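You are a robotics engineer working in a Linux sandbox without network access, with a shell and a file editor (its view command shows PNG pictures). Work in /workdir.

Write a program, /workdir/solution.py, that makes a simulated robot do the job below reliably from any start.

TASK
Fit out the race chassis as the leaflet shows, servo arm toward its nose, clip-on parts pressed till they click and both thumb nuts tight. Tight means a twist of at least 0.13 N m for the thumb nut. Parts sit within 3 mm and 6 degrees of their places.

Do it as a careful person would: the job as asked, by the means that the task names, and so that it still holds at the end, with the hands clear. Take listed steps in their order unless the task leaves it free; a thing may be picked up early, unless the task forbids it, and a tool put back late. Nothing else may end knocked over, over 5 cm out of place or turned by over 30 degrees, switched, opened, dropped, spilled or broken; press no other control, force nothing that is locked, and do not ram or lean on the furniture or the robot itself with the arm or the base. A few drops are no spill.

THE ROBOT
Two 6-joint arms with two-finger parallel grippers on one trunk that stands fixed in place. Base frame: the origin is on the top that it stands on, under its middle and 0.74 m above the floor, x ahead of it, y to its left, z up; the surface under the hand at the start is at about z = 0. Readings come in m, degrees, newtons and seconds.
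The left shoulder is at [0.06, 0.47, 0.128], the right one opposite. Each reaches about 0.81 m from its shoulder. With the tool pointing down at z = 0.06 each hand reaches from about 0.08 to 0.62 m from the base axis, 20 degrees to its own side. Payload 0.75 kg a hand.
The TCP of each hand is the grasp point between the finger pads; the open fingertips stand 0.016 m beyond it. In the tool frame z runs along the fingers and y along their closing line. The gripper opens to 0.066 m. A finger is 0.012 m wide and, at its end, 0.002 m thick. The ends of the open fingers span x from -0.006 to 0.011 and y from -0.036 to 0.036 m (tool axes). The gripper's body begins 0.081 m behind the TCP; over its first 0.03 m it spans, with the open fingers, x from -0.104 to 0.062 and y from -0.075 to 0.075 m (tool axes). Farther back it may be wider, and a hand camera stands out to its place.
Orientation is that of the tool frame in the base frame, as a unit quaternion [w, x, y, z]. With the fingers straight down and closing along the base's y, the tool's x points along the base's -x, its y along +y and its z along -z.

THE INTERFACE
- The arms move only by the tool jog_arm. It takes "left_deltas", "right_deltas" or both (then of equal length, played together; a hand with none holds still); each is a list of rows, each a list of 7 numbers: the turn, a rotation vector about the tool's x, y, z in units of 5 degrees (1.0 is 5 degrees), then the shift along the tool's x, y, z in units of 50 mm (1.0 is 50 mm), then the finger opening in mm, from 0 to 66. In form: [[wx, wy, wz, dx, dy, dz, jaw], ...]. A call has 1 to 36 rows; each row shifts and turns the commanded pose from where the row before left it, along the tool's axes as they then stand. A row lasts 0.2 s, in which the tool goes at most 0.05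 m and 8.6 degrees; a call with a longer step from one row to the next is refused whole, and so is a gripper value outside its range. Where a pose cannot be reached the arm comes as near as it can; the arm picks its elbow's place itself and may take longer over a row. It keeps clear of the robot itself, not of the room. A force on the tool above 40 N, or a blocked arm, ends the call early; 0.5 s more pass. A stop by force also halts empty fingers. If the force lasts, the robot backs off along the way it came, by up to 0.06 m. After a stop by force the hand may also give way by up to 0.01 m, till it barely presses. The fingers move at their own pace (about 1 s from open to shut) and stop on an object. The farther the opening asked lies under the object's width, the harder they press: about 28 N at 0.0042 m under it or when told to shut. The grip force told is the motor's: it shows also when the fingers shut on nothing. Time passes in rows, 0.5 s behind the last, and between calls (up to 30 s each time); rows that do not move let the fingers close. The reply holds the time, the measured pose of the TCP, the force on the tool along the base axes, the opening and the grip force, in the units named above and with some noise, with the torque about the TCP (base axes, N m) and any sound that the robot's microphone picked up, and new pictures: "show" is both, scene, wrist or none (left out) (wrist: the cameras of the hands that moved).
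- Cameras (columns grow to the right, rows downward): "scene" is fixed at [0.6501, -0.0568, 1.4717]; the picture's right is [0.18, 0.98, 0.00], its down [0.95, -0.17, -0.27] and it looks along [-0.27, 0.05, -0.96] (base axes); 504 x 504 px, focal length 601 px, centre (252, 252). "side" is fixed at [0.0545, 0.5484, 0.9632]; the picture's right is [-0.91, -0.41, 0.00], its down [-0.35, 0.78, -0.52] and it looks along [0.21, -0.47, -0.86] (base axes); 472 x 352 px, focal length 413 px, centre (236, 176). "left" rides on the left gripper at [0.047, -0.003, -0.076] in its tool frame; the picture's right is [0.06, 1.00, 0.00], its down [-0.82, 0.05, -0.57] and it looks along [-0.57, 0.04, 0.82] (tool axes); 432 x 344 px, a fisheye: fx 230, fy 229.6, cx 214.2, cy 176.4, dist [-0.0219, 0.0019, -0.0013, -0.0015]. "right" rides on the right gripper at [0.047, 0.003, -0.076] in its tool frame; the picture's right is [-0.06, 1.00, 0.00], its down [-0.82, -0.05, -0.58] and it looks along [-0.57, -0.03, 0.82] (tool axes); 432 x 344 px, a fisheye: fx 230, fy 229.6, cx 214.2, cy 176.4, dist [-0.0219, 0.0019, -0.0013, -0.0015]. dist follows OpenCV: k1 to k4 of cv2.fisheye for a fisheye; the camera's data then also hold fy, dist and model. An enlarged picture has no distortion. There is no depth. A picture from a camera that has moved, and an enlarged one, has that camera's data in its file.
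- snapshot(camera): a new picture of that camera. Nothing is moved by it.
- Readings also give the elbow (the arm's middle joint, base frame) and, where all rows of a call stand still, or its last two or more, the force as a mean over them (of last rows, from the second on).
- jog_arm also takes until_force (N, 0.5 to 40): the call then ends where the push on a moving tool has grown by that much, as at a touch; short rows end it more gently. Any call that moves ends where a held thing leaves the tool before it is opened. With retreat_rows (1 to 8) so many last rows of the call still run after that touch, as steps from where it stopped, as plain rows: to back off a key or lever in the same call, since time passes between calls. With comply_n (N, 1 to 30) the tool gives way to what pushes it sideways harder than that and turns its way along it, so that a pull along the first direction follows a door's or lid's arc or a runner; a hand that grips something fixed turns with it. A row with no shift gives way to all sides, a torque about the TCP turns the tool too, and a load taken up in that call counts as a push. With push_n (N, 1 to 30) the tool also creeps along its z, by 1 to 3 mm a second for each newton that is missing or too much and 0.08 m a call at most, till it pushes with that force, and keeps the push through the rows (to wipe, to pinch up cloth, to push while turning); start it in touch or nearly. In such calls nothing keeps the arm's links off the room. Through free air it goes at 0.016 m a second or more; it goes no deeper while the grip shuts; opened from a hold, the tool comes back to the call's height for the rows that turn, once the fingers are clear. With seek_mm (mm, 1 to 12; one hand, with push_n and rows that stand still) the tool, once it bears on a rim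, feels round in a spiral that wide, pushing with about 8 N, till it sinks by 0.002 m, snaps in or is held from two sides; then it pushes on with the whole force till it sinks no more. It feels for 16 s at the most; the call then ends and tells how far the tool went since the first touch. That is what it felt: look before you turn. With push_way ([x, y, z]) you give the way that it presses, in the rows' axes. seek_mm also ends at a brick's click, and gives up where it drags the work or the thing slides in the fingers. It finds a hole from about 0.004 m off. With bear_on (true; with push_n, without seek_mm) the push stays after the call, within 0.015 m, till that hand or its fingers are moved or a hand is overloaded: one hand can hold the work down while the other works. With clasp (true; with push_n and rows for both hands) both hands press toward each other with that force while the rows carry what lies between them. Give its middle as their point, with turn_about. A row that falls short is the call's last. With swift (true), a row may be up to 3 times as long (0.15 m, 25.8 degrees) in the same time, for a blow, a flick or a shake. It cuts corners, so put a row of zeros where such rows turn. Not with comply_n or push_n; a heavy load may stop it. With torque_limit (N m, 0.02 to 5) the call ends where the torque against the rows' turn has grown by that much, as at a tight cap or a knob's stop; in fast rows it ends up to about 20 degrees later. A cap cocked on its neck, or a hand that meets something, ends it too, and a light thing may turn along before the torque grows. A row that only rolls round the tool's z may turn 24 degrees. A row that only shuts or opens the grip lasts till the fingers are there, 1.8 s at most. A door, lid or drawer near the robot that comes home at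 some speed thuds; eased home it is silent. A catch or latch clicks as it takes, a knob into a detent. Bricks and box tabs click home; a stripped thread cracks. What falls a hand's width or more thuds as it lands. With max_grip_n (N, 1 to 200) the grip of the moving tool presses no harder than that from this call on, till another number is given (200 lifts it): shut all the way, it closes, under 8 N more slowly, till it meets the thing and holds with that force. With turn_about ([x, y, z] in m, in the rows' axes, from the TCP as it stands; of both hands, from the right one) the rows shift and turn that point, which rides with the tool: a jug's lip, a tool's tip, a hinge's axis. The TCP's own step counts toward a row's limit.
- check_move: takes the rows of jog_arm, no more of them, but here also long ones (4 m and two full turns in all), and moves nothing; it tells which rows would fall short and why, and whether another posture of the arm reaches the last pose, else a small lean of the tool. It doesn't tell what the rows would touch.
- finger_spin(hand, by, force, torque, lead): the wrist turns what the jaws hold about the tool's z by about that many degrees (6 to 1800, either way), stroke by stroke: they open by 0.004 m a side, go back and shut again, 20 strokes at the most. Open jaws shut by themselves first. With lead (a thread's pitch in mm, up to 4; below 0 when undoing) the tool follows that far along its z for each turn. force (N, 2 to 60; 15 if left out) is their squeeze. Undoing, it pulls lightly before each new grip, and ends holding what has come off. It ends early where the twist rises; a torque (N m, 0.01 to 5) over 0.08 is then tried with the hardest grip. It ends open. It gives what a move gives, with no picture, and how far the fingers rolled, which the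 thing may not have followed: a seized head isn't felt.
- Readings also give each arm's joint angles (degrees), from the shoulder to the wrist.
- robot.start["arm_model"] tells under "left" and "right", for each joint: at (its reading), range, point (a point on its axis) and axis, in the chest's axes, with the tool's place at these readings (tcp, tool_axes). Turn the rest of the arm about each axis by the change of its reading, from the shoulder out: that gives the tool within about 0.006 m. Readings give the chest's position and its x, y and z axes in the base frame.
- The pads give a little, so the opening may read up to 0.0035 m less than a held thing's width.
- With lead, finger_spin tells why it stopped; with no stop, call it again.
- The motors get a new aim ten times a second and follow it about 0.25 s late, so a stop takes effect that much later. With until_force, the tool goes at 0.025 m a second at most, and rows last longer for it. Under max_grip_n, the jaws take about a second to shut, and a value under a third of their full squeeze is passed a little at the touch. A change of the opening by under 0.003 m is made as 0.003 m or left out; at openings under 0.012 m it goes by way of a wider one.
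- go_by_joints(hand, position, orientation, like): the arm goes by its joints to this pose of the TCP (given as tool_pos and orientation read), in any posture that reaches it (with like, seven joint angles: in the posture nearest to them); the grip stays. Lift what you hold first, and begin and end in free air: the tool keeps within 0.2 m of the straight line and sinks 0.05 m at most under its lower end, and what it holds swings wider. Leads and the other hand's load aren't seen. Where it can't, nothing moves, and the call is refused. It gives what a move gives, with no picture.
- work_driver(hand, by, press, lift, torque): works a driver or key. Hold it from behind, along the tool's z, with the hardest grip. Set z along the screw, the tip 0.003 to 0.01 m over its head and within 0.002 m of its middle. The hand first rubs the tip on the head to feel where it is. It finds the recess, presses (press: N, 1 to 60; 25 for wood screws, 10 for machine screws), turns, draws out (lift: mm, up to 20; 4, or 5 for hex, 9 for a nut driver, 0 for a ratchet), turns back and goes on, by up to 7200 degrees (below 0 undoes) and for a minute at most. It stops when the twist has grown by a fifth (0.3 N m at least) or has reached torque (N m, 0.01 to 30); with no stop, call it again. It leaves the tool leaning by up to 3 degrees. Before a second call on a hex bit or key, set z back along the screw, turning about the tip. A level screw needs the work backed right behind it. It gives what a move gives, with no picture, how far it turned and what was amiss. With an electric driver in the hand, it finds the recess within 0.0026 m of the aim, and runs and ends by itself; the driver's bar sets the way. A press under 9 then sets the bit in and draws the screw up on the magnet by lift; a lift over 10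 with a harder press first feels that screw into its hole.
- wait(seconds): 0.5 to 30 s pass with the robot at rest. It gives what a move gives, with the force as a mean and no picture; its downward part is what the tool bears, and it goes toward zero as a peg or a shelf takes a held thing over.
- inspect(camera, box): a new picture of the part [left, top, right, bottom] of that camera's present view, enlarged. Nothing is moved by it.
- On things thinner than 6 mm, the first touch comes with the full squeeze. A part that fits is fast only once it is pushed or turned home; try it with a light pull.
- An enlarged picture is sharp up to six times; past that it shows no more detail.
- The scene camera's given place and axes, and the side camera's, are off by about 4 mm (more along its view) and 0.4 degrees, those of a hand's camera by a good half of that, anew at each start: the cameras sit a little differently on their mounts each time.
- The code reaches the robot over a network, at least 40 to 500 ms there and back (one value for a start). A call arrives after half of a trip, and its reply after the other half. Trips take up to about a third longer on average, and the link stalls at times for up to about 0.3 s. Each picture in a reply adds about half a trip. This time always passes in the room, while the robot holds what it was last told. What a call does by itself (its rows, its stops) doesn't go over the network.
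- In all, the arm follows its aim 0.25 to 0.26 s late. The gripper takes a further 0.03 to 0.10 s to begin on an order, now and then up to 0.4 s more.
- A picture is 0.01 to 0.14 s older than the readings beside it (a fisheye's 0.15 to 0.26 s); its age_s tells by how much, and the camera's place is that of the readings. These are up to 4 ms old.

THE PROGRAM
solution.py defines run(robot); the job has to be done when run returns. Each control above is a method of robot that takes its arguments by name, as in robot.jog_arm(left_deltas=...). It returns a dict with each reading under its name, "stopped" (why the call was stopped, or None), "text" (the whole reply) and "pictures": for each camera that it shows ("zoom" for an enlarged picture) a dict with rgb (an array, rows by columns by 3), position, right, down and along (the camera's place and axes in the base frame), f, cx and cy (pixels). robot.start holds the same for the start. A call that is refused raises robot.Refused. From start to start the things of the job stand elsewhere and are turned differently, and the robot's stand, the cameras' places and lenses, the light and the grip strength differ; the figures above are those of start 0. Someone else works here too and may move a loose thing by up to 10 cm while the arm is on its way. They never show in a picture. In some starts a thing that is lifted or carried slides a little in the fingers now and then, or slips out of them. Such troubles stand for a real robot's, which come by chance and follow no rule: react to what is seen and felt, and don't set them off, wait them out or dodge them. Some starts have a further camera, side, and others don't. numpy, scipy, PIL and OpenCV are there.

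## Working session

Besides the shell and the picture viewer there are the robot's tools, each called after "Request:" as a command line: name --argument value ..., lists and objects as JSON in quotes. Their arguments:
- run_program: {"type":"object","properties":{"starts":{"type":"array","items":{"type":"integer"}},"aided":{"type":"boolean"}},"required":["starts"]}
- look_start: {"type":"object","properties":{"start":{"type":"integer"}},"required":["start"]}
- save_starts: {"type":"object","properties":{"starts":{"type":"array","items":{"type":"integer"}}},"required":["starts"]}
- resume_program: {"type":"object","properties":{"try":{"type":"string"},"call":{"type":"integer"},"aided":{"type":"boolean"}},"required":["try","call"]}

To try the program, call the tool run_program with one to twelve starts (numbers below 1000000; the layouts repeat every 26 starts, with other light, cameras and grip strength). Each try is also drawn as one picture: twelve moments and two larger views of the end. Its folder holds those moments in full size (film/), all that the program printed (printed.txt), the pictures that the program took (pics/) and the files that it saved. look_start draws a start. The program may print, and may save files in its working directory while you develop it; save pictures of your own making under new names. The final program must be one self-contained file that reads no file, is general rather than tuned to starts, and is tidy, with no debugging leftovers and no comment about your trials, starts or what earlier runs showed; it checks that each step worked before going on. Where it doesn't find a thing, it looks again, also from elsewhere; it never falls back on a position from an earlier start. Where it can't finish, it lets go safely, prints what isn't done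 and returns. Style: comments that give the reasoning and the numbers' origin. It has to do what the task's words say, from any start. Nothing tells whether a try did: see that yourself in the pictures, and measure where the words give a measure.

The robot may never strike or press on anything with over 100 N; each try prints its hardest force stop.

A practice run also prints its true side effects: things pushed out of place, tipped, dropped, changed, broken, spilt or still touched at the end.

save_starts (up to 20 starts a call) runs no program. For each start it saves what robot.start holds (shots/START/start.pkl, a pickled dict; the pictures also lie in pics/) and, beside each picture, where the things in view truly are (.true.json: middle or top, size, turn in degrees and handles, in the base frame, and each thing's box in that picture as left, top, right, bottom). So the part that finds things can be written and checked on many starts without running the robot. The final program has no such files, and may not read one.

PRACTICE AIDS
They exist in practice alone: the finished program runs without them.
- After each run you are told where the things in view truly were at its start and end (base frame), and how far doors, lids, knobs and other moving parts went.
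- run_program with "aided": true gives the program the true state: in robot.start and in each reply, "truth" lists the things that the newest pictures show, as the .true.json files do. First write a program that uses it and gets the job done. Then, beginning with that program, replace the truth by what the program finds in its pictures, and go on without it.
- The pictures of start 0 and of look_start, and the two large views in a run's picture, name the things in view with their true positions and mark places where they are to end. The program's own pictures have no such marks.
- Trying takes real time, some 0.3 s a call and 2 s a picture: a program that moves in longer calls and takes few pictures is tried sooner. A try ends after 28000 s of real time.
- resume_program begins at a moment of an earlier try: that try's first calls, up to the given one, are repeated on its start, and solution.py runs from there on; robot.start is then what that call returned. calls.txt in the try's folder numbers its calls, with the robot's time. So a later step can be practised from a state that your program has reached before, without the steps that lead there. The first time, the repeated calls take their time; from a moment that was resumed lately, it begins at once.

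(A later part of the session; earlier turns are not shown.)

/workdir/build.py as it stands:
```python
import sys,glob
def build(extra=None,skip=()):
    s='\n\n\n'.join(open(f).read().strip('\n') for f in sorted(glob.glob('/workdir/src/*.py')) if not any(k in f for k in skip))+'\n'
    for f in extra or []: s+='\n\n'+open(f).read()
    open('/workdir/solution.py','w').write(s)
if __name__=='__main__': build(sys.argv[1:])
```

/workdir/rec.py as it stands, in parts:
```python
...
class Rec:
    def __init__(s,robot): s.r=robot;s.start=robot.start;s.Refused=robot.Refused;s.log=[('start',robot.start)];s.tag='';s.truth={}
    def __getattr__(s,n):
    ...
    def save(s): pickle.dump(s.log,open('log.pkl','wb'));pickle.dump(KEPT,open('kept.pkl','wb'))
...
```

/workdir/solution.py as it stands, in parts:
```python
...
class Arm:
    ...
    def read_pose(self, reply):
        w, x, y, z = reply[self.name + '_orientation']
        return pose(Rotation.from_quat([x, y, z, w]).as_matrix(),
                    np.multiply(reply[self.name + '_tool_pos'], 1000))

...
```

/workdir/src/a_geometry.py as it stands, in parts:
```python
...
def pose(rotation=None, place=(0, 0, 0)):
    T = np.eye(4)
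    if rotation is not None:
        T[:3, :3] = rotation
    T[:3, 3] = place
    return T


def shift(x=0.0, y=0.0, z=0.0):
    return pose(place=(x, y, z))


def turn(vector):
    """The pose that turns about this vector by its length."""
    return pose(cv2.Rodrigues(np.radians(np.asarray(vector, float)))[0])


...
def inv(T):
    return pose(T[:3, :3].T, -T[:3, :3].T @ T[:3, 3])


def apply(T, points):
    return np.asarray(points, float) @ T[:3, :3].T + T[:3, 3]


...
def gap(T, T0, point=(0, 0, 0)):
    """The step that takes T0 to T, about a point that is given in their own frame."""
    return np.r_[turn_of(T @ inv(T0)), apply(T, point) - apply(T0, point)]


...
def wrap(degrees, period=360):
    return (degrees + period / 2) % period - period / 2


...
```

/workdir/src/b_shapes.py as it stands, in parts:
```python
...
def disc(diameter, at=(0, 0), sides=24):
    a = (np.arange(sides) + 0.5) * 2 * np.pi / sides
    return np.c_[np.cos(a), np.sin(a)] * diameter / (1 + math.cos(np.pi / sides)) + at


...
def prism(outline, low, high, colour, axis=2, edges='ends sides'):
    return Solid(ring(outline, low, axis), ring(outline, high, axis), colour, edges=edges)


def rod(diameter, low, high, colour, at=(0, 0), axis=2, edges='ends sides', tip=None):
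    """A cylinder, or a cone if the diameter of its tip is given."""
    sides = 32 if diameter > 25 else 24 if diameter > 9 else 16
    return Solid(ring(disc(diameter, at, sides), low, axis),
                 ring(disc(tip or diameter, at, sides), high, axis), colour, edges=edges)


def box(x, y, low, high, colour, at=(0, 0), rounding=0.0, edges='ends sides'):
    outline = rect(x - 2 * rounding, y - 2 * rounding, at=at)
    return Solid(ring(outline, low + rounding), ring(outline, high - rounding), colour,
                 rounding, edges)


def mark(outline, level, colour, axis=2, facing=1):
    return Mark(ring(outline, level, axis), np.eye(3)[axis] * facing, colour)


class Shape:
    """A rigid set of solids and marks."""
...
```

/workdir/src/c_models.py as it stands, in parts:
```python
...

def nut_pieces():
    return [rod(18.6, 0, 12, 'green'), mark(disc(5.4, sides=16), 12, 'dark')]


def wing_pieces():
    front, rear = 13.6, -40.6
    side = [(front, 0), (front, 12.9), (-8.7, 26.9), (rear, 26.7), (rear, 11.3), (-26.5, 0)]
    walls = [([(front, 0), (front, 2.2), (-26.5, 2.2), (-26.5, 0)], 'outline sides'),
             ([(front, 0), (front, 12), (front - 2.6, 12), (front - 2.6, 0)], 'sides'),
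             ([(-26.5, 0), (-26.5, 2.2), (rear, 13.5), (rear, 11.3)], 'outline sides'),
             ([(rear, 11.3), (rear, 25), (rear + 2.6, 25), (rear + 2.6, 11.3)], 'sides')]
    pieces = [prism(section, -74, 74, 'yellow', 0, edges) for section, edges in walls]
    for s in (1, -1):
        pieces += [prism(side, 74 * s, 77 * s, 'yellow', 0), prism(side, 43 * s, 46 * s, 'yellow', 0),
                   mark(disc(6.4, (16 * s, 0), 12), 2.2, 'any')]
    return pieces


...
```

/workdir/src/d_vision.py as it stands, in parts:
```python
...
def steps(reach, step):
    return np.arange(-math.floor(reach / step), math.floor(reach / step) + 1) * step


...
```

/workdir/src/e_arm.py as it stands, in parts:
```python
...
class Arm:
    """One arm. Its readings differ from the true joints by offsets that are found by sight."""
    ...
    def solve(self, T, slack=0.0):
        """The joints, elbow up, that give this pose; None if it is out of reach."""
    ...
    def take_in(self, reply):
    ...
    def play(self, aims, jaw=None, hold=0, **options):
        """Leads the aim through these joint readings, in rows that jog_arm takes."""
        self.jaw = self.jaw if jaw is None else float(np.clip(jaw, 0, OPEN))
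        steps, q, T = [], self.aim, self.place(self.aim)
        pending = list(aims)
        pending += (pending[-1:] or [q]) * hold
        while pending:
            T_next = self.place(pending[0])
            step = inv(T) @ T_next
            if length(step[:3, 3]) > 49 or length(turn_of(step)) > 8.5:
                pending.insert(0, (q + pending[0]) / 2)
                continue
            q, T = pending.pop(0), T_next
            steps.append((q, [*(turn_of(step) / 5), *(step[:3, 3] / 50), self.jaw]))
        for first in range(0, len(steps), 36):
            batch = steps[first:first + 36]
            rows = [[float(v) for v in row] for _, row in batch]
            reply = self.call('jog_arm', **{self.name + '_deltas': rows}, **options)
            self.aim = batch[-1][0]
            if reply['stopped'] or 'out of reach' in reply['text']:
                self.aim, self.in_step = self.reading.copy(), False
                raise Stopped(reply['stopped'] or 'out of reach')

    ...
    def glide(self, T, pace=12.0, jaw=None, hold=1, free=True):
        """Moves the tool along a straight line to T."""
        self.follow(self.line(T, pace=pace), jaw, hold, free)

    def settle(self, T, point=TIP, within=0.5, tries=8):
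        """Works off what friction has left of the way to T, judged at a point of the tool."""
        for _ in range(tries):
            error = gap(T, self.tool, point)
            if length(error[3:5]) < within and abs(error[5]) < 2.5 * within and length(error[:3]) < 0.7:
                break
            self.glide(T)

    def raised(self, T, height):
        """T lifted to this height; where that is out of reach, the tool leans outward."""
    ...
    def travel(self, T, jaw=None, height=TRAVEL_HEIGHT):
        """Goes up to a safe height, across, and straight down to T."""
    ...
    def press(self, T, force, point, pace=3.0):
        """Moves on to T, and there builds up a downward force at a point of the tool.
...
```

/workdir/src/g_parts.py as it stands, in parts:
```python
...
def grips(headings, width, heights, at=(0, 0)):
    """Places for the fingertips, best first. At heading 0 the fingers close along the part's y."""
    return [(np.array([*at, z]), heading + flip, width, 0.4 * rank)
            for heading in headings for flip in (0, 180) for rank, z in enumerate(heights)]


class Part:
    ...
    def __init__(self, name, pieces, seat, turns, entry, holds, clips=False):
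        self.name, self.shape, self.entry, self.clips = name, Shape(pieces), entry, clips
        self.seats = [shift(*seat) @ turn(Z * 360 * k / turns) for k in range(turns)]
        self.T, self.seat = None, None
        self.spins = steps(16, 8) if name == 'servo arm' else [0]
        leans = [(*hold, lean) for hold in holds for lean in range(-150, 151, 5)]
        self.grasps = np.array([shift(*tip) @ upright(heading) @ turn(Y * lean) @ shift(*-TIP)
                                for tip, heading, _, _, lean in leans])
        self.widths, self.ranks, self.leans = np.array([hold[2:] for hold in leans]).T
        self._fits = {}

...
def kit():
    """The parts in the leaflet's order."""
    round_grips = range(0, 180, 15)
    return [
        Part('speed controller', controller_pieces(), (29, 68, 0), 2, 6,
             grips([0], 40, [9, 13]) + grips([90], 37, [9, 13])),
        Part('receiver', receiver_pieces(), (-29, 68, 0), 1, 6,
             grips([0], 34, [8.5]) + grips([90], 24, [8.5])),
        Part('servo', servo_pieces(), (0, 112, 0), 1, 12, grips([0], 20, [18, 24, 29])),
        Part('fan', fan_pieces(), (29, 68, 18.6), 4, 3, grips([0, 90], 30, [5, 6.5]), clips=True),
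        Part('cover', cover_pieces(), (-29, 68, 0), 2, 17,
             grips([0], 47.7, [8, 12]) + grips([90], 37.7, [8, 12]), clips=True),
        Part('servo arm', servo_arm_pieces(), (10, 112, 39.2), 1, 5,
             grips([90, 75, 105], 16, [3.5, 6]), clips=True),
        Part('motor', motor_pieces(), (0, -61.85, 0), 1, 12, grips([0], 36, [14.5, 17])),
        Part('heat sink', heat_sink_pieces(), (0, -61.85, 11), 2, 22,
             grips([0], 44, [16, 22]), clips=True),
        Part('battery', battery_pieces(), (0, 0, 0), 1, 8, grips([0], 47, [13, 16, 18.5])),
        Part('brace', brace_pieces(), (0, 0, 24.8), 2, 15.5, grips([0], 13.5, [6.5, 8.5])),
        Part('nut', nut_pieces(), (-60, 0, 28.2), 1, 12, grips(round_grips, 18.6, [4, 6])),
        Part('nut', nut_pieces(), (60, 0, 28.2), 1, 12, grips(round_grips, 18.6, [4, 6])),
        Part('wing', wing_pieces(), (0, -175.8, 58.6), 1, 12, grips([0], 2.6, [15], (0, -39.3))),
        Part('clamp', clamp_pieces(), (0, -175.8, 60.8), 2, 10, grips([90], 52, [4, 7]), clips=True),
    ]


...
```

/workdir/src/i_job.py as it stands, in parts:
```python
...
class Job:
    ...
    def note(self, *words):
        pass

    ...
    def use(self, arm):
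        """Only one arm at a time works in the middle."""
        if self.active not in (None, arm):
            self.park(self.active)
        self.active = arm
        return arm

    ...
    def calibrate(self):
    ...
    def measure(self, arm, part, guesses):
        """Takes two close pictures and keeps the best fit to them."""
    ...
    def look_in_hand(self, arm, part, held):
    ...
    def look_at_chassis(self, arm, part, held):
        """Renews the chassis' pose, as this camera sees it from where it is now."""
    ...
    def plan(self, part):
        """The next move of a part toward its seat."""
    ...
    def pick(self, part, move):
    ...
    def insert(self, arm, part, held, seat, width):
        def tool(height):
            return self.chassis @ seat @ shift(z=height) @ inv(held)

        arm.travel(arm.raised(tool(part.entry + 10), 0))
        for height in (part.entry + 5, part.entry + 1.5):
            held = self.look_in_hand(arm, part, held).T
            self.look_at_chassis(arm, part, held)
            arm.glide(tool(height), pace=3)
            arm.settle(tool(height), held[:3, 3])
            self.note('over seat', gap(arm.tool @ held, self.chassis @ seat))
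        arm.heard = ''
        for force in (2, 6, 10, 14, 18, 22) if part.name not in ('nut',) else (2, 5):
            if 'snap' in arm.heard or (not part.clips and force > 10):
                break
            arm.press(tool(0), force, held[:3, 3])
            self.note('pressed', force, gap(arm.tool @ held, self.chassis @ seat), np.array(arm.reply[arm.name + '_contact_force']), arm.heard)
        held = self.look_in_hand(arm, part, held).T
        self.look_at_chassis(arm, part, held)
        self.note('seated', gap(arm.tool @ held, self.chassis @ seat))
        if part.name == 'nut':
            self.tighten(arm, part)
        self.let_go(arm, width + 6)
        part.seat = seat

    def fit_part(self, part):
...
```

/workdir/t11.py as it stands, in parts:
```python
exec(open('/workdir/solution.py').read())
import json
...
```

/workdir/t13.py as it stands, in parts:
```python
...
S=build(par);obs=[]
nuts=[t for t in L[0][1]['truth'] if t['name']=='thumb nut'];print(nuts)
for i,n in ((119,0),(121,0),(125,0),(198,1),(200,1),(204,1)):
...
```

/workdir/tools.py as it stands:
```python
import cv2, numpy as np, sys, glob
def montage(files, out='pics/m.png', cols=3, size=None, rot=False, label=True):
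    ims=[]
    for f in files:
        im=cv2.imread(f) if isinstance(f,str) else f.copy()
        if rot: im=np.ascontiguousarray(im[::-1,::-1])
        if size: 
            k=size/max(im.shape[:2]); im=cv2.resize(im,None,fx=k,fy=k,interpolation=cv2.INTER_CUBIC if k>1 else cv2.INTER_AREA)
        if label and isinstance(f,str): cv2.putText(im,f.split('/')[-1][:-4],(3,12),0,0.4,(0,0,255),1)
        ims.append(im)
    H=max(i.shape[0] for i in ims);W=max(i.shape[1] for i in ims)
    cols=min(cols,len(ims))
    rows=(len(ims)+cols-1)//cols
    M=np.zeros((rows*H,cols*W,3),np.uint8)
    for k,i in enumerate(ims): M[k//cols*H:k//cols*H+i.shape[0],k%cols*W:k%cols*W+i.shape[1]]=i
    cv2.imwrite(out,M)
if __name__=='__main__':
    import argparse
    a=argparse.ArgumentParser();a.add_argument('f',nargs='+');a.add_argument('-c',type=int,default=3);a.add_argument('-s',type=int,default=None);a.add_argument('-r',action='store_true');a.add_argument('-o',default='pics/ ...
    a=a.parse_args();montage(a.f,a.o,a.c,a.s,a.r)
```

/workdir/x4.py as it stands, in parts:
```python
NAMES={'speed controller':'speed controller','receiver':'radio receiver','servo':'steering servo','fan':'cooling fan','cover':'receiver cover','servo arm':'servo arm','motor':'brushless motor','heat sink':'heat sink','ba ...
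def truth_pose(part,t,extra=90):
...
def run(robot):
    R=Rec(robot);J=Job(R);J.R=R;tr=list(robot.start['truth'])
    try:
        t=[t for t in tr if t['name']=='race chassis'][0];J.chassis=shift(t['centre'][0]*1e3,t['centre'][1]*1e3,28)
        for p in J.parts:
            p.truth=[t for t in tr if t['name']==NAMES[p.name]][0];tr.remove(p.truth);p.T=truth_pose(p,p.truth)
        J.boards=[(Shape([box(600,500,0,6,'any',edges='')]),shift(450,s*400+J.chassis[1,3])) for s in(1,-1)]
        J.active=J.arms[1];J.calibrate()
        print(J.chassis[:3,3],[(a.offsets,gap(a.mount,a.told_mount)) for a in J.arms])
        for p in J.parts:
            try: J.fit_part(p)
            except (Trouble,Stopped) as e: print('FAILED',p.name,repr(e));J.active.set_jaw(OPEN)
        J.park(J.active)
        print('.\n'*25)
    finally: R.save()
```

View /workdir/pics/m.png

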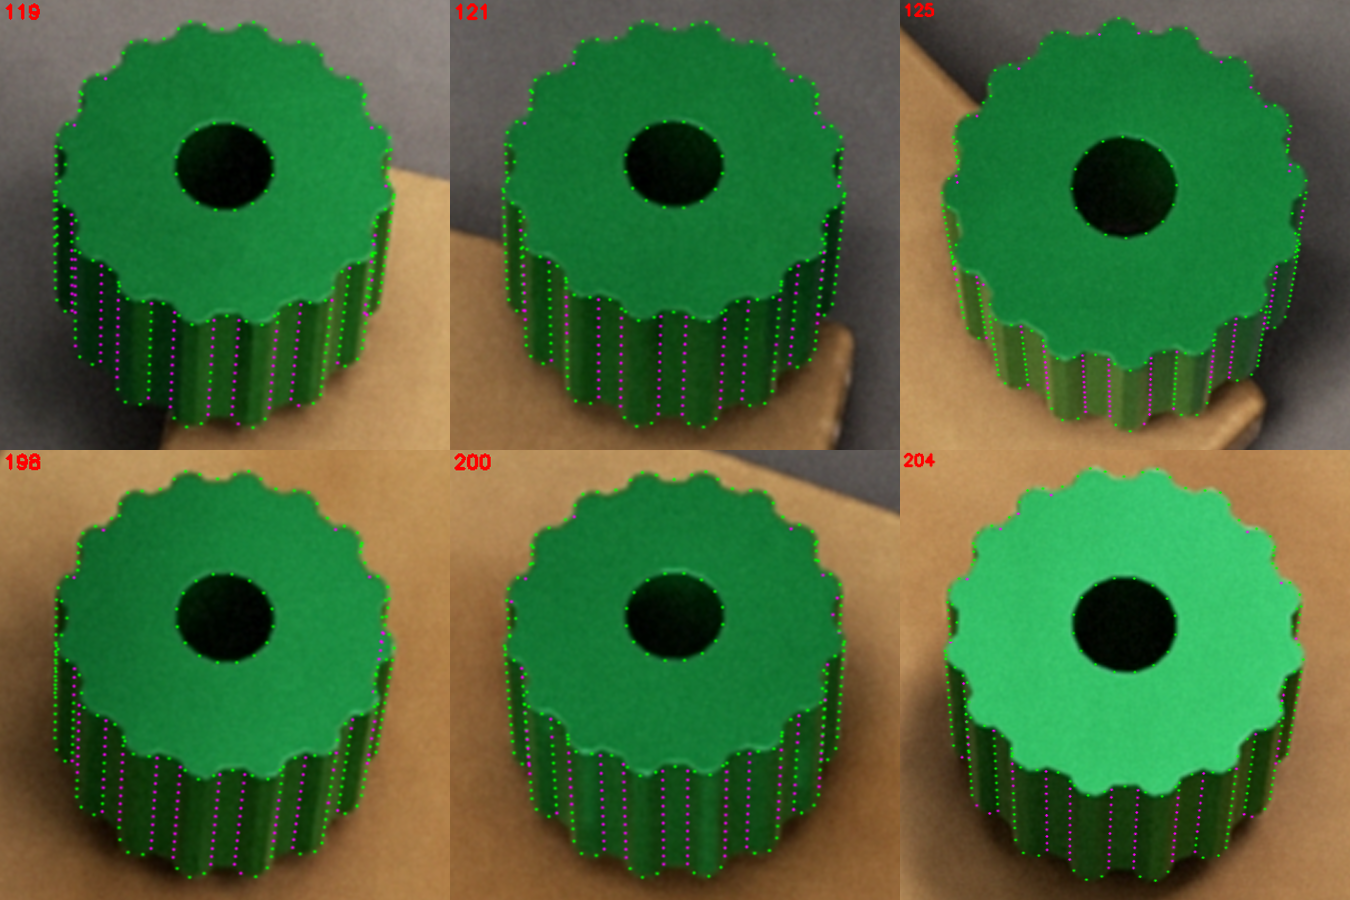

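```bash
cd /workdir; cat > t14.py <<'E'
from dev import *
L=pickle.load(open('runs/021_start18/log.pkl','rb'))
class R: start=L[0][1]
a=Arm(R,'left');cmd=None
for i,e in enumerate(L[1:],1):
    if 'clock' not in e[3]: continue
    a.take_in(e[3])
    if e[0]=='go_by_joints' and e[2]['hand']=='left':
        w,x,y,z=e[2]['orientation'];cmd=pose(Rotation.from_quat([x,y,z,w]).as_matrix(),np.array(e[2]['position'])*1e3)
    if 'left_deltas' in e[2] and cmd is not None:
        for r in e[2]['left_deltas']: cmd=cmd@pose(turn(np.array(r[:3])*5)[:3,:3],np.array(r[3:6])*50)
    if (122<=i<=131 or 192<=i<=236) and cmd is not None:
        print(i,len(e[2].get('left_deltas',[])),'lead',a.solve(cmd,20)-a.reading,'pos',a.tool[:3,3],'F',np.array(e[3]['left_contact_force']),'q',a.reading.round(0))
E
python t14.py
```

```text
122 5 lead [ 0.04 -2.09 -0.92 -0.16  0.26  0.08] pos [438.51 231.8  166.61] F [-0.2 -0.2 -5.6] q [ 37.  11.  88. -11.  71.  58.]
123 11 lead [-0.07 -0.56 -0.39  0.04 -0.01 -0.13] pos [459.99 234.7  167.8 ] F [-7.4  4.1 -2.3] q [29. 21. 73.  3. 86. 78.]
124 10 lead [ 0.02 -0.45  0.24 -0.19 -0.28 -0.21] pos [460.09 235.81  64.7 ] F [ 2.2 -1.2  4.9] q [29. 25. 86.  3. 68. 78.]
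126 6 lead [ 0.19 -0.32 -0.13 -0.09 -0.26 -0.17] pos [458.71 236.79  37.21] F [-1.9  2.2  2.1] q [30. 27. 89.  2. 63. 79.]
127 3 lead [ 0.08 -0.44 -0.71 -0.11 -0.17  0.04] pos [459.11 235.09  37.  ] F [-7.1  4.5  0.9] q [30. 27. 89.  2. 63. 78.]
128 5 lead [ 0.03 -0.3   0.08 -0.15 -0.18  0.01] pos [460.71 235.2   28.9 ] F [ 2.4 -1.7  2.9] q [30. 28. 89.  2. 61. 78.]
129 3 lead [ 0.07 -0.23 -0.23 -0.01  0.08 -0.12] pos [459.79 235.71  26.61] F [ 2.2 -1.3  3.9] q [30. 28. 90.  2. 61. 79.]
130 3 lead [ 0.06 -0.26 -0.29 -0.08  0.12  0.4 ] pos [459.39 235.6   26.1 ] F [ 1.2 -1.4  5.7] q [30. 28. 90.  2. 61. 78.]
131 7 lead [ 0.1  -2.46 -0.89 -0.09  0.48  0.06] pos [459.31 235.5   54.99] F [-0.1  1.2 -6.3] q [30. 25. 88.  2. 65. 78.]
192 2 lead [-0.03 -1.44 -0.55 -0.15  0.07 -0.56] pos [261.01 -14.48  78.3 ] F [ 2.  -4.1 -0.5] q [ 74.  47.  48. -17.  96.  70.]
193 3 lead [-0.07 -1.46 -0.26 -0.13 -0.13 -0.11] pos [260.9  -14.97  79.69] F [-3.8 13.8 -4.2] q [ 74.  47.  48. -17.  96.  69.]
194 7 lead [-0.08 -2.62 -0.67 -0.26  0.15 -0.37] pos [260.71 -16.03 111.21] F [-0.2  4.2 -6.4] q [ 74.  46.  42. -17. 102.  67.]
195 4 lead [ 0.08 -0.89  0.34 -0.24 -0.52  0.04] pos [261.1  -17.32 165.61] F [-6.1 21.2 -6.7] q [ 74.  48.  29. -18. 111.  63.]
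196 26 lead [-0.12 -1.92  0.04  0.12 -0.2  -0.05] pos [438.2 335.7 169.5] F [ 9.4 -1.6  0.3] q [ 12.   3.  99.  15.  70. -56.]
197 9 lead [-0.06 -0.4   0.27 -0.05 -0.31 -0.14] pos [438.61 336.8   91.  ] F [2.6 0.  5.5] q [ 12.   8. 109.  18.  56. -60.]
199 23 lead [ 0.24 -1.94  0.08 -0.33 -0.14  0.02] pos [419.81 312.91  88.61] F [10.2 -5.3  0.2] q [ 29.   6. 111. -14.  54.  63.]
201 5 lead [-0.04 -1.92 -0.78 -0.08  0.32 -0.08] pos [424.71 308.59 168.71] F [ 0.4  0.1 -5.7] q [ 29.   2. 100. -11.  69.  58.]
202 36 lead [-0.11 -0.42 -0.49  0.09  0.14 -0.33] pos [445.2  321.49 170.39] F [-7.9  2.6 -2.4] q [  18.   12.   85.    7.   84. -113.]
203 11 lead [-0.24 -0.17  0.05 -0.03 -0.27 -0.19] pos [442.51 322.09  66.59] F [ 1.8 -1.2  4. ] q [  18.   17.   99.    8.   66. -115.]
205 6 lead [-0.18 -0.29  0.17  0.2  -0.19 -0.26] pos [442.89 322.1   41.19] F [ 2.8 -1.2  4.1] q [  18.   20.  100.    8.   62. -115.]
206 3 lead [-0.12 -2.06  0.07  0.14 -0.07  0.06] pos [441.9  322.3   39.79] F [ 7.8 -2.1 -2.2] q [  18.   20.  101.    8.   62. -115.]
207 3 lead [-0.04 -2.16  0.29  0.19 -0.12 -0.29] pos [441.3  321.2   39.99] F [ 5.7 -1.1 -2.7] q [  18.   20.  101.    8.   62. -115.]
208 3 lead [-0.15 -2.27  0.13  0.11 -0.08  0.03] pos [439.61 322.7   38.41] F [ 9.7 -3.8 -1.6] q [  18.   20.  101.    8.   62. -115.]
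209 3 lead [ 0.1  -2.3   0.18 -0.22  0.19  0.05] pos [438.91 322.8   38.71] F [ 8.1 -1.8 -3.6] q [  18.   20.  101.    8.   62. -115.]
210 5 lead [ 0.08 -0.45  0.44  0.   -0.28  0.08] pos [437.99 320.21  29.  ] F [ 3.9 -0.8  3.9] q [  18.   21.  102.    8.   60. -115.]
211 3 lead [-0.1  -2.3   0.31 -0.1  -0.44  0.03] pos [437.5  324.1   27.31] F [ 8.9 -3.7 -2.1] q [  18.   21.  102.    8.   60. -115.]
212 3 lead [ 0.01 -2.21  0.2   0.06 -0.16 -0.11] pos [436.99 320.6   27.6 ] F [ 8.7 -2.7 -3.2] q [  18.   21.  102.    8.   60. -115.]
213 3 lead [-0.04 -0.37 -0.36 -0.05 -0.02  0.17] pos [443.29 322.22  33.39] F [-9.   2.3 -0.8] q [  18.   21.  101.    8.   61. -115.]
214 3 lead [-0.01 -0.4  -0.32  0.16 -0.04  0.16] pos [443.61 322.99  33.29] F [-6.8  3.5  0.5] q [  18.   21.  101.    8.   61. -115.]
215 7 lead [ 0.02 -2.23 -0.53 -0.2   0.11  0.06] pos [447.6 321.2  66.9] F [ 0.8 -0.5 -6.7] q [  18.   18.   98.    8.   66. -115.]
217 7 lead [-0.2  -2.15 -0.84  0.03  0.39 -0.3 ] pos [450.81 318.19 170.91] F [ 0.6  0.  -5.8] q [  18.   13.   85.    7.   84. -113.]
218 18 lead [ 0.08 -1.29  0.73 -0.02 -0.72 -0.2 ] pos [390.51  -3.62 171.11] F [-13.4  17.6  -7.2] q [ 53.  46.  30.   5.  95. -48.]
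219 8 lead [-0.03 -0.64 -0.84  0.03  0.3  -0.18] pos [387.7   -1.59 101.6 ] F [ 5.8 -7.2  4.6] q [ 54.  50.  35.   5.  93. -48.]
222 4 lead [-0.03 -0.33 -1.06 -0.    0.19 -0.07] pos [387.1   -6.31 105.91] F [-3.   4.6  0.7] q [ 54.  51.  33.   5.  94. -48.]
223 3 lead [-0.26 -0.76 -0.16 -0.03 -0.16  0.01] pos [386.8  -5.   98.2] F [-10.9  12.8  -2.5] q [ 54.  51.  34.   5.  93. -48.]
226 3 lead [-0.18 -3.26  0.43  0.11 -0.41 -0.36] pos [387.6  -4.8  95.3] F [ 13.1 -18.7   1.7] q [ 54.  51.  35.   4.  92. -47.]
227 3 lead [-0.15 -3.17  0.33  0.25 -0.35 -0.06] pos [386.41  -5.3   96.1 ] F [ 13.8 -20.7   1.7] q [ 54.  51.  35.   5.  92. -48.]
228 3 lead [-0.17 -3.04  0.16 -0.2  -0.21  0.16] pos [386.5  -5.1  96.5] F [  7.3 -10.9  -1.7] q [ 54.  50.  35.   5.  92. -48.]
229 3 lead [-0.06 -0.69 -0.66 -0.3   0.29 -0.  ] pos [386.2  -3.6  94.3] F [ 5.9 -7.4  3.9] q [ 54.  50.  36.   5.  92. -48.]
230 3 lead [ 0.01 -0.91 -0.49 -0.22 -0.08  0.05] pos [388.2   -6.49 101.9 ] F [-12.8  17.3  -5.6] q [ 54.  50.  34.   5.  92. -48.]
231 3 lead [-0.12 -0.77 -0.13 -0.07 -0.05 -0.12] pos [386.98  -3.58  93.2 ] F [  7.  -10.2   5.2] q [ 54.  50.  36.   4.  92. -48.]
232 3 lead [-0.17 -2.19 -1.09  0.26  0.32 -0.06] pos [386.72  -5.42  98.4 ] F [-1.   0.2 -4.4] q [ 54.  50.  35.   5.  92. -48.]
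233 3 lead [-0.08 -0.73  0.2  -0.04 -0.28  0.2 ] pos [388.69  -2.88  96.1 ] F [ 2.4 -2.   3.9] q [ 54.  50.  35.   4.  92. -48.]
234 3 lead [ 0.18 -1.61 -0.31  0.06  0.08  0.21] pos [387.6   -3.79  94.  ] F [ 10.4 -12.2   3.4] q [ 54.  50.  36.   5.  92. -48.]
235 6 lead [-0.1  -2.46  0.64 -0.21 -0.54 -0.05] pos [386.31  -4.01  87.7 ] F [  8.  -11.8   1.1] q [ 54.  50.  38.   5.  89. -48.]
236 5 lead [ 0.11 -1.87 -0.07  0.16 -0.13  0.08] pos [388.71  -0.02  84.61] F [ 11.2 -14.    4.3] q [ 54.  49.  39.   4.  89. -48.]
```

```bash
cd /workdir; cat > replay.py <<'E'
"""replay(run, patch): runs a try's own solution.py against its log."""
import pickle,glob,os,sys
class End(Exception): pass
def replay(run,patch=None,source=None,stop=None):
    run=glob.glob(f'/workdir/runs/{run}*')[0];L=pickle.load(open(run+'/log.pkl','rb'))
    class Refused(Exception): pass
    class Fake:
        start=L[0][1];k=0
        def __getattr__(s,n):
            def f(**kw):
                s.k+=1
                if s.k>=len(L) or (stop and s.k>stop): raise End()
                assert L[s.k][0]==n,(s.k,L[s.k][0],n)
                if isinstance(L[s.k][3],str): raise Refused(L[s.k][3])
                return L[s.k][3]
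            return f
    Fake.Refused=Refused
    G={'__name__':'sol'};exec(compile(open(source or run+'/solution.py').read(),'sol','exec'),G)
    G['Rec'].save=lambda s:None
    os.makedirs('/tmp/rp',exist_ok=True);os.chdir('/tmp/rp');F=Fake()
    if patch: patch(G,F)
    try: G['run'](F)
    except End: pass
    os.chdir('/workdir');return G
E
cat > t15.py <<'E'
from replay import *
import numpy as np
def patch(G,F):
    A=G['Arm'];old=A.follow;G['Job'].note=lambda *a:None;G['Job'].show=lambda *a:None
    def follow(s,path,jaw=None,hold=1,free=True):
        q0=s.joints;old(s,path,jaw,hold,free)
        if 122<=F.k<=130 or 200<=F.k<=234: print(F.k,'ask',(path[-1]-q0)[:5],'miss',(s.joints-path[-1])[:5],'trim',s.trim[0,:5],s.trim[1,:5])
    A.follow=follow
replay('021',patch,stop=234)
E
export OMP_NUM_THREADS=1 OPENBLAS_NUM_THREADS=1; python t15.py | grep ask
```

```text
122 ask [ 0.   -4.24 -9.74  1.65 13.57] miss [ 0.08 -0.1   0.11  0.21  0.07] trim [ 0.2   0.17 -0.13 -0.08  0.06] [ 0.04 -0.12 -0.07 -0.1   0.14]
123 ask [ -7.65   9.32 -15.1   13.76  14.28] miss [ 0.12  0.29 -0.42  0.01  0.34] trim [ 0.15  0.12  0.04 -0.08  0.01] [ 0.02 -0.24 -0.01 -0.1   0.  ]
124 ask [ -0.12   4.21  13.62   0.05 -18.05] miss [-0.02  0.07 -0.17  0.2   0.1 ] trim [ 0.16  0.11  0.07 -0.08 -0.03] [ 0.03 -0.27  0.06 -0.1  -0.01]
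126 ask [ 0.46  1.78  2.6  -0.97 -4.85] miss [-0.01 -0.09  0.27 -0.14  0.04] trim [ 0.16  0.12  0.03 -0.03 -0.05] [ 0.03 -0.23 -0.05 -0.08 -0.02]
127 ask [ 0.01  0.09 -0.27  0.14 -0.04] miss [ 0.03  0.07  0.06  0.18 -0.01] trim [ 0.16  0.11  0.   -0.05 -0.05] [ 0.03 -0.26 -0.06 -0.15 -0.02]
128 ask [-0.03  0.83  0.54 -0.18 -1.48] miss [ 0.02 -0.1  -0.06 -0.06 -0.06] trim [ 0.16  0.13  0.01 -0.03 -0.02] [ 0.03 -0.22 -0.04 -0.15 -0.01]
129 ask [-0.02  0.19  0.11  0.06 -0.09] miss [-0.   -0.13  0.27  0.01 -0.29] trim [ 0.16  0.15 -0.03 -0.03  0.09] [ 0.03 -0.17 -0.14 -0.15  0.03]
201 ask [ 0.   -4.99 -9.59  2.02 14.13] miss [-0.06  0.81 -1.34  0.33  0.22] trim [-0.06 -0.15  0.03 -0.2  -0.38] [ 0.02 -0.39  0.42 -0.08 -0.09]
202 ask [-11.53   8.73 -12.39  18.44  14.89] miss [ 0.14  1.32 -2.16 -0.16  0.92] trim [-0.11 -0.24  0.27 -0.18 -0.47] [-0.   -0.63  0.51 -0.01 -0.33]
203 ask [ -0.14   4.55  14.54   0.66 -19.09] miss [ 0.18  0.54 -1.22 -0.04  0.62] trim [-0.19 -0.32  0.36 -0.17 -0.71] [-0.03 -0.85  0.75  0.   -0.42]
205 ask [-0.1   2.15  2.61  0.6  -3.98] miss [ 0.04  0.38 -1.07 -0.28  0.33] trim [-0.2  -0.38  0.45 -0.13 -0.84] [-0.04 -1.    0.99  0.12 -0.47]
206 ask [-0.04 -0.38  1.07  0.28 -0.33] miss [-0.01  0.37 -0.73 -0.09  0.06] trim [-0.2  -0.52  0.54 -0.12 -0.87] [-0.04 -1.05  1.23  0.15 -0.48]
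207 ask [ 0.01 -0.37  0.73  0.09 -0.06] miss [ 0.16  0.32 -0.71 -0.1   0.07] trim [-0.2  -0.64  0.63 -0.1  -0.9 ] [-0.04 -1.1   1.47  0.19 -0.49]
208 ask [-0.16 -0.32  0.71  0.1  -0.07] miss [-0.01  0.31 -0.31  0.01  0.  ] trim [-0.2  -0.76  0.68 -0.1  -0.9 ] [-0.03 -1.14  1.59  0.19 -0.49]
209 ask [ 0.01 -0.31  0.31 -0.01 -0.  ] miss [ 0.02  0.21 -0.22 -0.02  0.09] trim [-0.2  -0.85  0.71 -0.1  -0.9 ] [-0.03 -1.17  1.68  0.19 -0.49]
210 ask [ 0.13  0.77  1.04  0.14 -1.89] miss [ 0.22  0.16 -0.37  0.08  0.24] trim [-0.23 -0.87  0.77 -0.11 -0.99] [-0.12 -1.24  1.82  0.16 -0.53]
211 ask [-0.21 -0.07  0.44 -0.07 -0.41] miss [-0.1   0.08 -0.1  -0.39  0.28] trim [-0.2  -0.9   0.78  0.04 -1.11] [-0.11 -1.25  1.86  0.21 -0.57]
212 ask [ 0.1  -0.08  0.1   0.39 -0.28] miss [ 0.22 -0.04  0.05  0.07 -0.12] trim [-0.23 -0.88  0.77  0.03 -1.06] [-0.19 -1.24  1.84  0.19 -0.55]
213 ask [-0.22  0.04 -0.05 -0.07  0.12] miss [-0.14 -0.06 -1.27 -0.31  0.71] trim [-0.17 -0.88  1.01  0.15 -1.15] [-0.17 -1.24  1.93  0.23 -0.79]
215 ask [ 0.   -2.7  -2.26 -0.26  4.94] miss [ 0.02  0.1  -0.92  0.03  0.27] trim [-0.17 -0.88  1.01  0.15 -1.15] [-0.17 -1.24  1.93  0.23 -0.79]
217 ask [  0.    -5.51 -12.26  -0.47  17.69] miss [ 0.26  0.28 -0.84 -0.14 -0.05] trim [-0.17 -0.88  1.01  0.15 -1.15] [-0.17 -1.24  1.93  0.23 -0.79]
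218 ask [ 35.52  31.61 -51.14  -2.22  10.08] miss [-0.09  1.45 -3.41  0.24  1.83] trim [-0.16 -0.97  1.25  0.06 -1.24] [-0.14 -1.48  2.02  0.2  -1.03]
219 ask [ 0.12  3.93  4.71 -0.35 -2.51] miss [ 0.1   0.22  0.5  -0.01 -0.28] trim [-0.17 -1.01  1.18  0.06 -1.13] [-0.18 -1.57  1.82  0.2  -0.99]
222 ask [ 0.29  0.88 -1.25 -0.08  0.33] miss [ 0.05 -0.06 -1.12  0.04  0.57] trim [-0.18 -1.    1.42  0.04 -1.21] [-0.2  -1.55  1.91  0.19 -1.22]
223 ask [-0.05  0.06  1.12 -0.04 -0.57] miss [-0.01  0.31 -0.36  0.08  0.24] trim [-0.18 -1.04  1.47  0.04 -1.31] [-0.2  -1.67  2.06  0.19 -1.25]
226 ask [-0.01 -0.67  1.73 -0.09 -1.28] miss [-0.    0.41 -0.69 -0.08  0.33] trim [-0.18 -1.21  1.56  0.08 -1.44] [-0.2  -1.73  2.3   0.2  -1.3 ]
227 ask [ 0.   -0.41  0.69  0.08 -0.33] miss [ 0.01  0.15 -0.32  0.25  0.13] trim [-0.18 -1.26  1.61  0.04 -1.5 ] [-0.2  -1.75  2.42  0.11 -1.32]
228 ask [-0.01 -0.15  0.32 -0.25 -0.13] miss [-0.   -0.05 -0.02  0.23 -0.07] trim [-0.18 -1.24  1.61 -0.05 -1.47] [-0.2  -1.74  2.43  0.07 -1.31]
229 ask [ 0.    0.05  0.02 -0.23  0.07] miss [-0.06 -0.04  0.36  0.2  -0.01] trim [-0.18 -1.24  1.61 -0.13 -1.46] [-0.2  -1.73  2.43  0.04 -1.31]
230 ask [ 0.06  0.04 -0.36 -0.2   0.01] miss [-0.   -0.05 -1.04  0.07  0.21] trim [-0.18 -1.24  1.85 -0.16 -1.46] [-0.2  -1.73  2.52  0.03 -1.31]
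231 ask [ 0.    0.05  1.04 -0.07 -0.21] miss [-0.01  0.02  0.45 -0.13 -0.23] trim [-0.18 -1.24  1.78 -0.11 -1.37] [-0.2  -1.74  2.34  0.05 -1.27]
232 ask [ 0.01 -0.02 -0.45  0.13  0.23] miss [ 0.05 -0.1  -0.3   0.08  0.06] trim [-0.18 -1.24  1.9  -0.12 -1.38] [-0.2  -1.74  2.39  0.02 -1.3 ]
233 ask [-0.05  0.1   0.3  -0.08 -0.06] miss [-0.19 -0.01 -0.04 -0.12  0.1 ] trim [-0.18 -1.24  1.91 -0.07 -1.42] [-0.2  -1.73  2.4   0.04 -1.31]
234 ask [ 0.19  0.01  0.04  0.12 -0.1 ] miss [-0.17 -0.01  0.37  0.25 -0.3 ] trim [-0.15 -1.24  1.91 -0.11 -1.3 ] [-0.13 -1.73  2.4  -0.06 -1.27]
```

```bash
cd /workdir; python - <<'E'
import re
p='src/c_models.py';s=open(p).read()
a=s.index('def nut_pieces');b=s.index('def wing_pieces')
s=s[:a]+'''def nut_pieces():
    rib = [(8.95, -1.08, 0), (9.68, -0.46, 0), (9.68, 0.46, 0), (8.95, 1.08, 0)]
    ribs = [apply(turn(Z * 22.5 * k), rib)[:, :2] for k in range(16)]
    return ([rod(18, 1.5, 13, 'green', edges=''), rod(10, 0, 1.5, 'green', edges='')]
            + [prism(outline, 1.5, 13, 'green', edges='low outline') for outline in ribs]
            + [mark(np.concatenate(ribs), 13, 'green'), mark(disc(5.6, sides=16), 13, 'dark')])


'''+s[b:]
open(p,'w').write(s)
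p='src/e_arm.py';s=open(p).read()
s=s.replace("self.aim = batch[-1][0]\n","self.aim = batch[-1][0].copy()\n")
open(p,'w').write(s)
p='src/g_parts.py';s=open(p).read()
s=s.replace("self.spins = steps(16, 8) if name == 'servo arm' else [0]","self.spins = {'servo arm': steps(16, 8), 'nut': steps(9, 4.5)}.get(name, [0])")
s=s.replace("grips(round_grips, 18.6, [4, 6])","grips(round_grips, 18.6, [4, 6])")
open(p,'w').write(s)
E
cat >> rec.py <<'E'
def save_state(J):
    n=len(J.R.log)-1+getattr(J.R,'base',0)
    st=dict(arms=[{k:v for k,v in a.__dict__.items() if k not in('robot','reply')} for a in J.arms],
      parts=[{k:v for k,v in p.__dict__.items() if k not in('shape','grasps','_fits','widths','ranks','leans')} for p in J.parts],
      chassis=J.chassis,active=None if J.active is None else J.arms.index(J.active),start=getattr(J.R,'first',J.R.start),n=n,extra=getattr(J,'extra',None))
    pickle.dump(st,open(f'state{n}.pkl','wb'));print('STATE',n)
def load_state(robot,path):
    st=pickle.load(open(path,'rb'));R=Rec(robot);now=R.start;R.start=R.first=st['start'];J=Job(R);J.R=R;R.base=st['n']
    for a,d in zip(J.arms,st['arms']): a.__dict__.update(d);a.reply=now
    for p,d in zip(J.parts,st['parts']): p.__dict__.update({k:v for k,v in d.items() if k in('T','seat','truth','tight','seen')})
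    J.chassis=st['chassis'];J.active=None if st['active'] is None else J.arms[st['active']];J.extra=st['extra']
    return R,J
E
cat > x5.py <<'E'
NAMES={'speed controller':'speed controller','receiver':'radio receiver','servo':'steering servo','fan':'cooling fan','cover':'receiver cover','servo arm':'servo arm','motor':'brushless motor','heat sink':'heat sink','battery':'race battery','brace':'battery brace','nut':'thumb nut','wing':'buggy wing','clamp':'wing clamp'}
def truth_pose(part,t,extra=90):
    return shift(*np.array(t['centre'])*1e3)@turn(Z*(t['yaw']+extra))@shift(*-part.shape.middle)
def _find(self,part):
    arm=self.use(self.arms[int(part.T[1,3]<self.chassis[1,3])])
    self.measure(arm,part,[truth_pose(part,part.truth,e) for e in ((0,90,180,270) if part.name=='servo arm' else (90,95,100,105,110) if part.name=='nut' else (90,270))])
Job.find=_find
def place_nut(J,part):
    J.find(part);move=J.plan(part);held=J.pick(part,move);arm=move.arm;seat=inv(J.chassis)@move.target.T
    def tool(height):
        T=J.chassis@seat@shift(z=height);U=arm.tool@held
        spin=wrap(math.degrees(math.atan2(*(inv(T)@J.chassis@seat@shift(z=height)@inv(held0)@held)[1::-1,0])),360)
        return T@turn(Z*spin)@inv(held)
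    held0=held
    arm.travel(arm.raised(tool(22),0))
    for height in (17,13.5):
        held=J.look_in_hand(arm,part,held).T;J.look_at_chassis(arm,part,held)
        arm.glide(tool(height),pace=3);arm.settle(tool(height),held[:3,3]);J.note('over seat',gap(arm.tool@held,J.chassis@seat))
    arm.press(tool(5),2,held[:3,3]);J.note('pressed',gap(arm.tool@held,J.chassis@seat))
    held=J.look_in_hand(arm,part,held).T;J.look_at_chassis(arm,part,held);J.note('seated',gap(arm.tool@held,J.chassis@seat),held[:3,3])
    J.extra=held;part.seat=seat
def run(robot):
    R=Rec(robot);J=Job(R);J.R=R;tr=list(robot.start['truth'])
    try:
        t=[t for t in tr if t['name']=='race chassis'][0];J.chassis=shift(t['centre'][0]*1e3,t['centre'][1]*1e3,28)
        for p in J.parts:
            p.truth=[t for t in tr if t['name']==NAMES[p.name]][0];tr.remove(p.truth);p.T=truth_pose(p,p.truth)
        J.boards=[(Shape([box(600,500,0,6,'any',edges='')]),shift(450,s*400+J.chassis[1,3])) for s in(1,-1)]
        J.active=J.arms[1];J.calibrate()
        for p in [J.parts[k] for k in (8,9)]: J.fit_part(p)
        save_state(J)
        place_nut(J,J.parts[10]);save_state(J)
        print('.\n'*25)
    finally: R.save()
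E
python build.py rec.py x5.py
```

```text
(no output)
```

Request:
run_program --starts '[18]' --aided true

```text
start 18: the program crashed; ended at 248 s after 111 calls; force stops 0; side effects: none; picture: runs/022_start18/film.png
truly, at the start (base frame, m): steering servo middle [0.209, 0.362, 0.028], turned 81.0 degrees; radio receiver middle [0.209, 0.317, 0.014], turned -86.0 degrees; speed controller middle [0.336, 0.262, 0.017], turned -178.0 degrees; brushless motor middle [0.188, -0.375, 0.024], turned -90.0 degrees; race battery middle [0.202, -0.31, 0.019], turned -101.0 degrees; battery brace middle [0.449, -0.36, 0.014], turned 83.0 degrees; buggy wing middle [0.365, -0.292, 0.02], turned -90.0 degrees; servo arm middle [0.285, 0.266, 0.013], turned -151.0 degrees; receiver cover middle [0.288, 0.378, 0.016], turned 101.0 degrees; cooling fan middle [0.359, 0.371, 0.012], turned -161.0 degrees; heat sink middle [0.261, -0.422, 0.019], turned -123.0 degrees; thumb nut middle [0.461, 0.235, 0.013], turned 97.0 degrees; thumb nut middle [0.436, 0.32, 0.013], turned -119.0 degrees; wing clamp middle [0.22, 0.265, 0.013], turned 52.0 degrees; race chassis middle [0.325, -0.015, 0.052], turned -90.0 degrees; set-up jig middle [0.325, -0.004, 0.007], turned -90.0 degrees
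truly, at the end (base frame, m): steering servo middle [0.209, 0.362, 0.028], turned 81.0 degrees; radio receiver middle [0.209, 0.317, 0.014], turned -86.0 degrees; speed controller middle [0.336, 0.262, 0.017], turned -178.0 degrees; brushless motor middle [0.188, -0.375, 0.024], turned -90.0 degrees; race battery middle [0.325, -0.014, 0.041], turned -90.0 degrees; battery brace middle [0.324, -0.013, 0.061], turned -90.0 degrees; buggy wing middle [0.365, -0.292, 0.02], turned -90.0 degrees; servo arm middle [0.285, 0.266, 0.013], turned -151.0 degrees; receiver cover middle [0.288, 0.378, 0.016], turned 101.0 degrees; cooling fan middle [0.359, 0.371, 0.012], turned -161.0 degrees; heat sink middle [0.261, -0.422, 0.019], turned -123.0 degrees; thumb nut middle [0.461, 0.235, 0.013], turned 97.0 degrees; thumb nut middle [0.436, 0.32, 0.013], turned -119.0 degrees; wing clamp middle [0.22, 0.265, 0.013], turned 52.0 degrees; race chassis middle [0.325, -0.015, 0.052], turned -90.0 degrees; set-up jig middle [0.325, -0.004, 0.007], turned -90.0 degrees
5 -1.12]
[47] at grasp [-0.06 -0.16 -0.    0.   -0.26  0.83]
[48] width 46.4 47.0 33.1
[50] in hand 0.86 [ 0.21  0.55 -0.05  0.53 -0.17 -0.65]
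[54] in hand 0.86 [-0.07  0.02 -0.03  0.09  0.02 -0.07]
[55] chassis 0.76 473.83 [-0.14 -0.07 -0.01  0.58  0.01  0.62]
[59] over seat [-0.08  0.18  0.12 -0.3   0.14 13.43]
[60] in hand 0.86 [-0.04 -0.02  0.    0.    0.   -0.01]
[61] chassis 0.77 471.76 [-0.1  -0.01  0.02 -0.23 -0.26 -0.28]
[65] over seat [-0.07 -0.02 -0.08 -0.13 -0.32  9.17]
[66] pressed 2 [ 0.05  0.22  0.18 -0.33 -0.26 -1.19] [0.1 0.1 7.2] 
[67] pressed 6 [ 0.07  0.21  0.18 -0.33 -0.27 -1.19] [ 4.4  7.3 13.3] 
[68] pressed 10 [ 0.12  0.2   0.17 -0.32 -0.22 -1.19] [ 0.7  0.3 13.9] 
[69] in hand 0.85 [ 0.04 -0.62 -0.01 -0.   -0.   -0.07]
[70] chassis 0.78 470.08 [-0.01  0.02 -0.06  0.08  0.01 -0.09]
[70] seated [ 0.17  0.81  0.24 -0.54 -0.22 -1.02]
[80] measure brace [np.float64(0.78), np.float64(0.78)] [ 0.35 -0.22 -0.55  0.21  2.4   2.59]
[80] plan brace right seat 0.0 lean 0.0 tip [0.  0.  6.5] w 13.5 x [ 1.   -0.    0.01]
[84] hover 0.71 [ 0.04 -0.52  0.01 -0.47  0.17 -0.77]
[89] at grasp [-0.21  0.04 -0.01 -0.05 -0.56  0.32]
[90] width 12.8 13.5 33.0
[92] in hand 0.7 [-0.7  -0.02  0.19  0.3  -0.22  0.29]
[97] in hand 0.72 [-0.66  0.15 -0.05 -0.23 -0.03 -0.12]
[98] chassis 0.78 602.13 [-0.03  0.    0.11  0.19  0.13  0.14]
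[100] over seat [ 0.01 -0.02 -0.19 -0.16 -0.29 20.34]
[101] in hand 0.71 [-0.49 -0.1  -0.01  0.08 -0.03  0.02]
[102] chassis 0.77 567.13 [-0.01 -0.    0.02 -0.19  0.08 -0.13]
[103] over seat [ 0.02  0.   -0.04 -0.02  0.31 16.48]
[104] pressed 2 [-0.03  0.02  0.28 -0.86 -0.18 -0.13] [ 4.9  8.5 12.5] 
[105] pressed 6 [ 0.04 -0.    0.21 -0.75 -0.18 -0.13] [ 4.8  9.3 16. ] 
[106] pressed 10 [ 0.16 -0.07  0.2  -0.71 -0.21 -0.12] [ 6.8 11.  18.8] 
[107] in hand 0.71 [-0.2  -0.49 -0.05 -0.06  0.02 -0.22]
[108] chassis 0.73 533.61 [-0.06  0.   -0.14 -0.03 -0.36 -0.21]
[108] seated [ 0.01  0.42  0.41 -0.8   0.09  0.31]
Traceback (most recent call last):
  File "solution.py", line 1446, in run
    save_state(J)
    ~~~~~~~~~~^^^
  File "solution.py", line 1403, in save_state
    n=len(J.R.log)-1+getattr(J.R,'base',0)
      ~~~~~~~~~~~~~~^~~~~~~~~~~~~~~~~~~~~~
TypeError: unsupported operand type(s) for +: 'int' and 'function'
```

```bash
cd /workdir; export OMP_NUM_THREADS=1 OPENBLAS_NUM_THREADS=1; sed -i "s/s.tag='';s.truth={}/s.tag='';s.truth={};s.base=0;s.first=robot.start/" rec.py; python build.py rec.py x5.py; python - <<'E' | tail -3
from replay import *
replay('022',source='/workdir/solution.py')
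E
cp /tmp/rp/state111.pkl runs/022_start18/; tail -3 runs/022_start18/calls.txt | cut -c1-200
cat > x6.py <<'E'
def tq(arm): return float(np.dot(arm.reply[arm.name+'_ft_torque'],arm.read_pose(arm.reply)[:3,2]))
def run(robot):
    R,J=load_state(robot,'/workdir/runs/022_start18/state111.pkl')
    J.boards=[(Shape([box(600,500,0,6,'any',edges='')]),shift(450,s*400+J.chassis[1,3])) for s in(1,-1)]
    try:
        place_nut(J,J.parts[10]);save_state(J)
        print('.\n'*5)
    finally: R.save()
E
python build.py rec.py x5.py x6.py
```

```text
[108] chassis 0.73 533.61 [-0.06  0.   -0.14 -0.03 -0.36 -0.21]
[108] seated [ 0.01  0.42  0.41 -0.8   0.09  0.31]
STATE 111
109 244.4 s jog_arm
110 246.1 s jog_arm
111 248.2 s jog_arm
```

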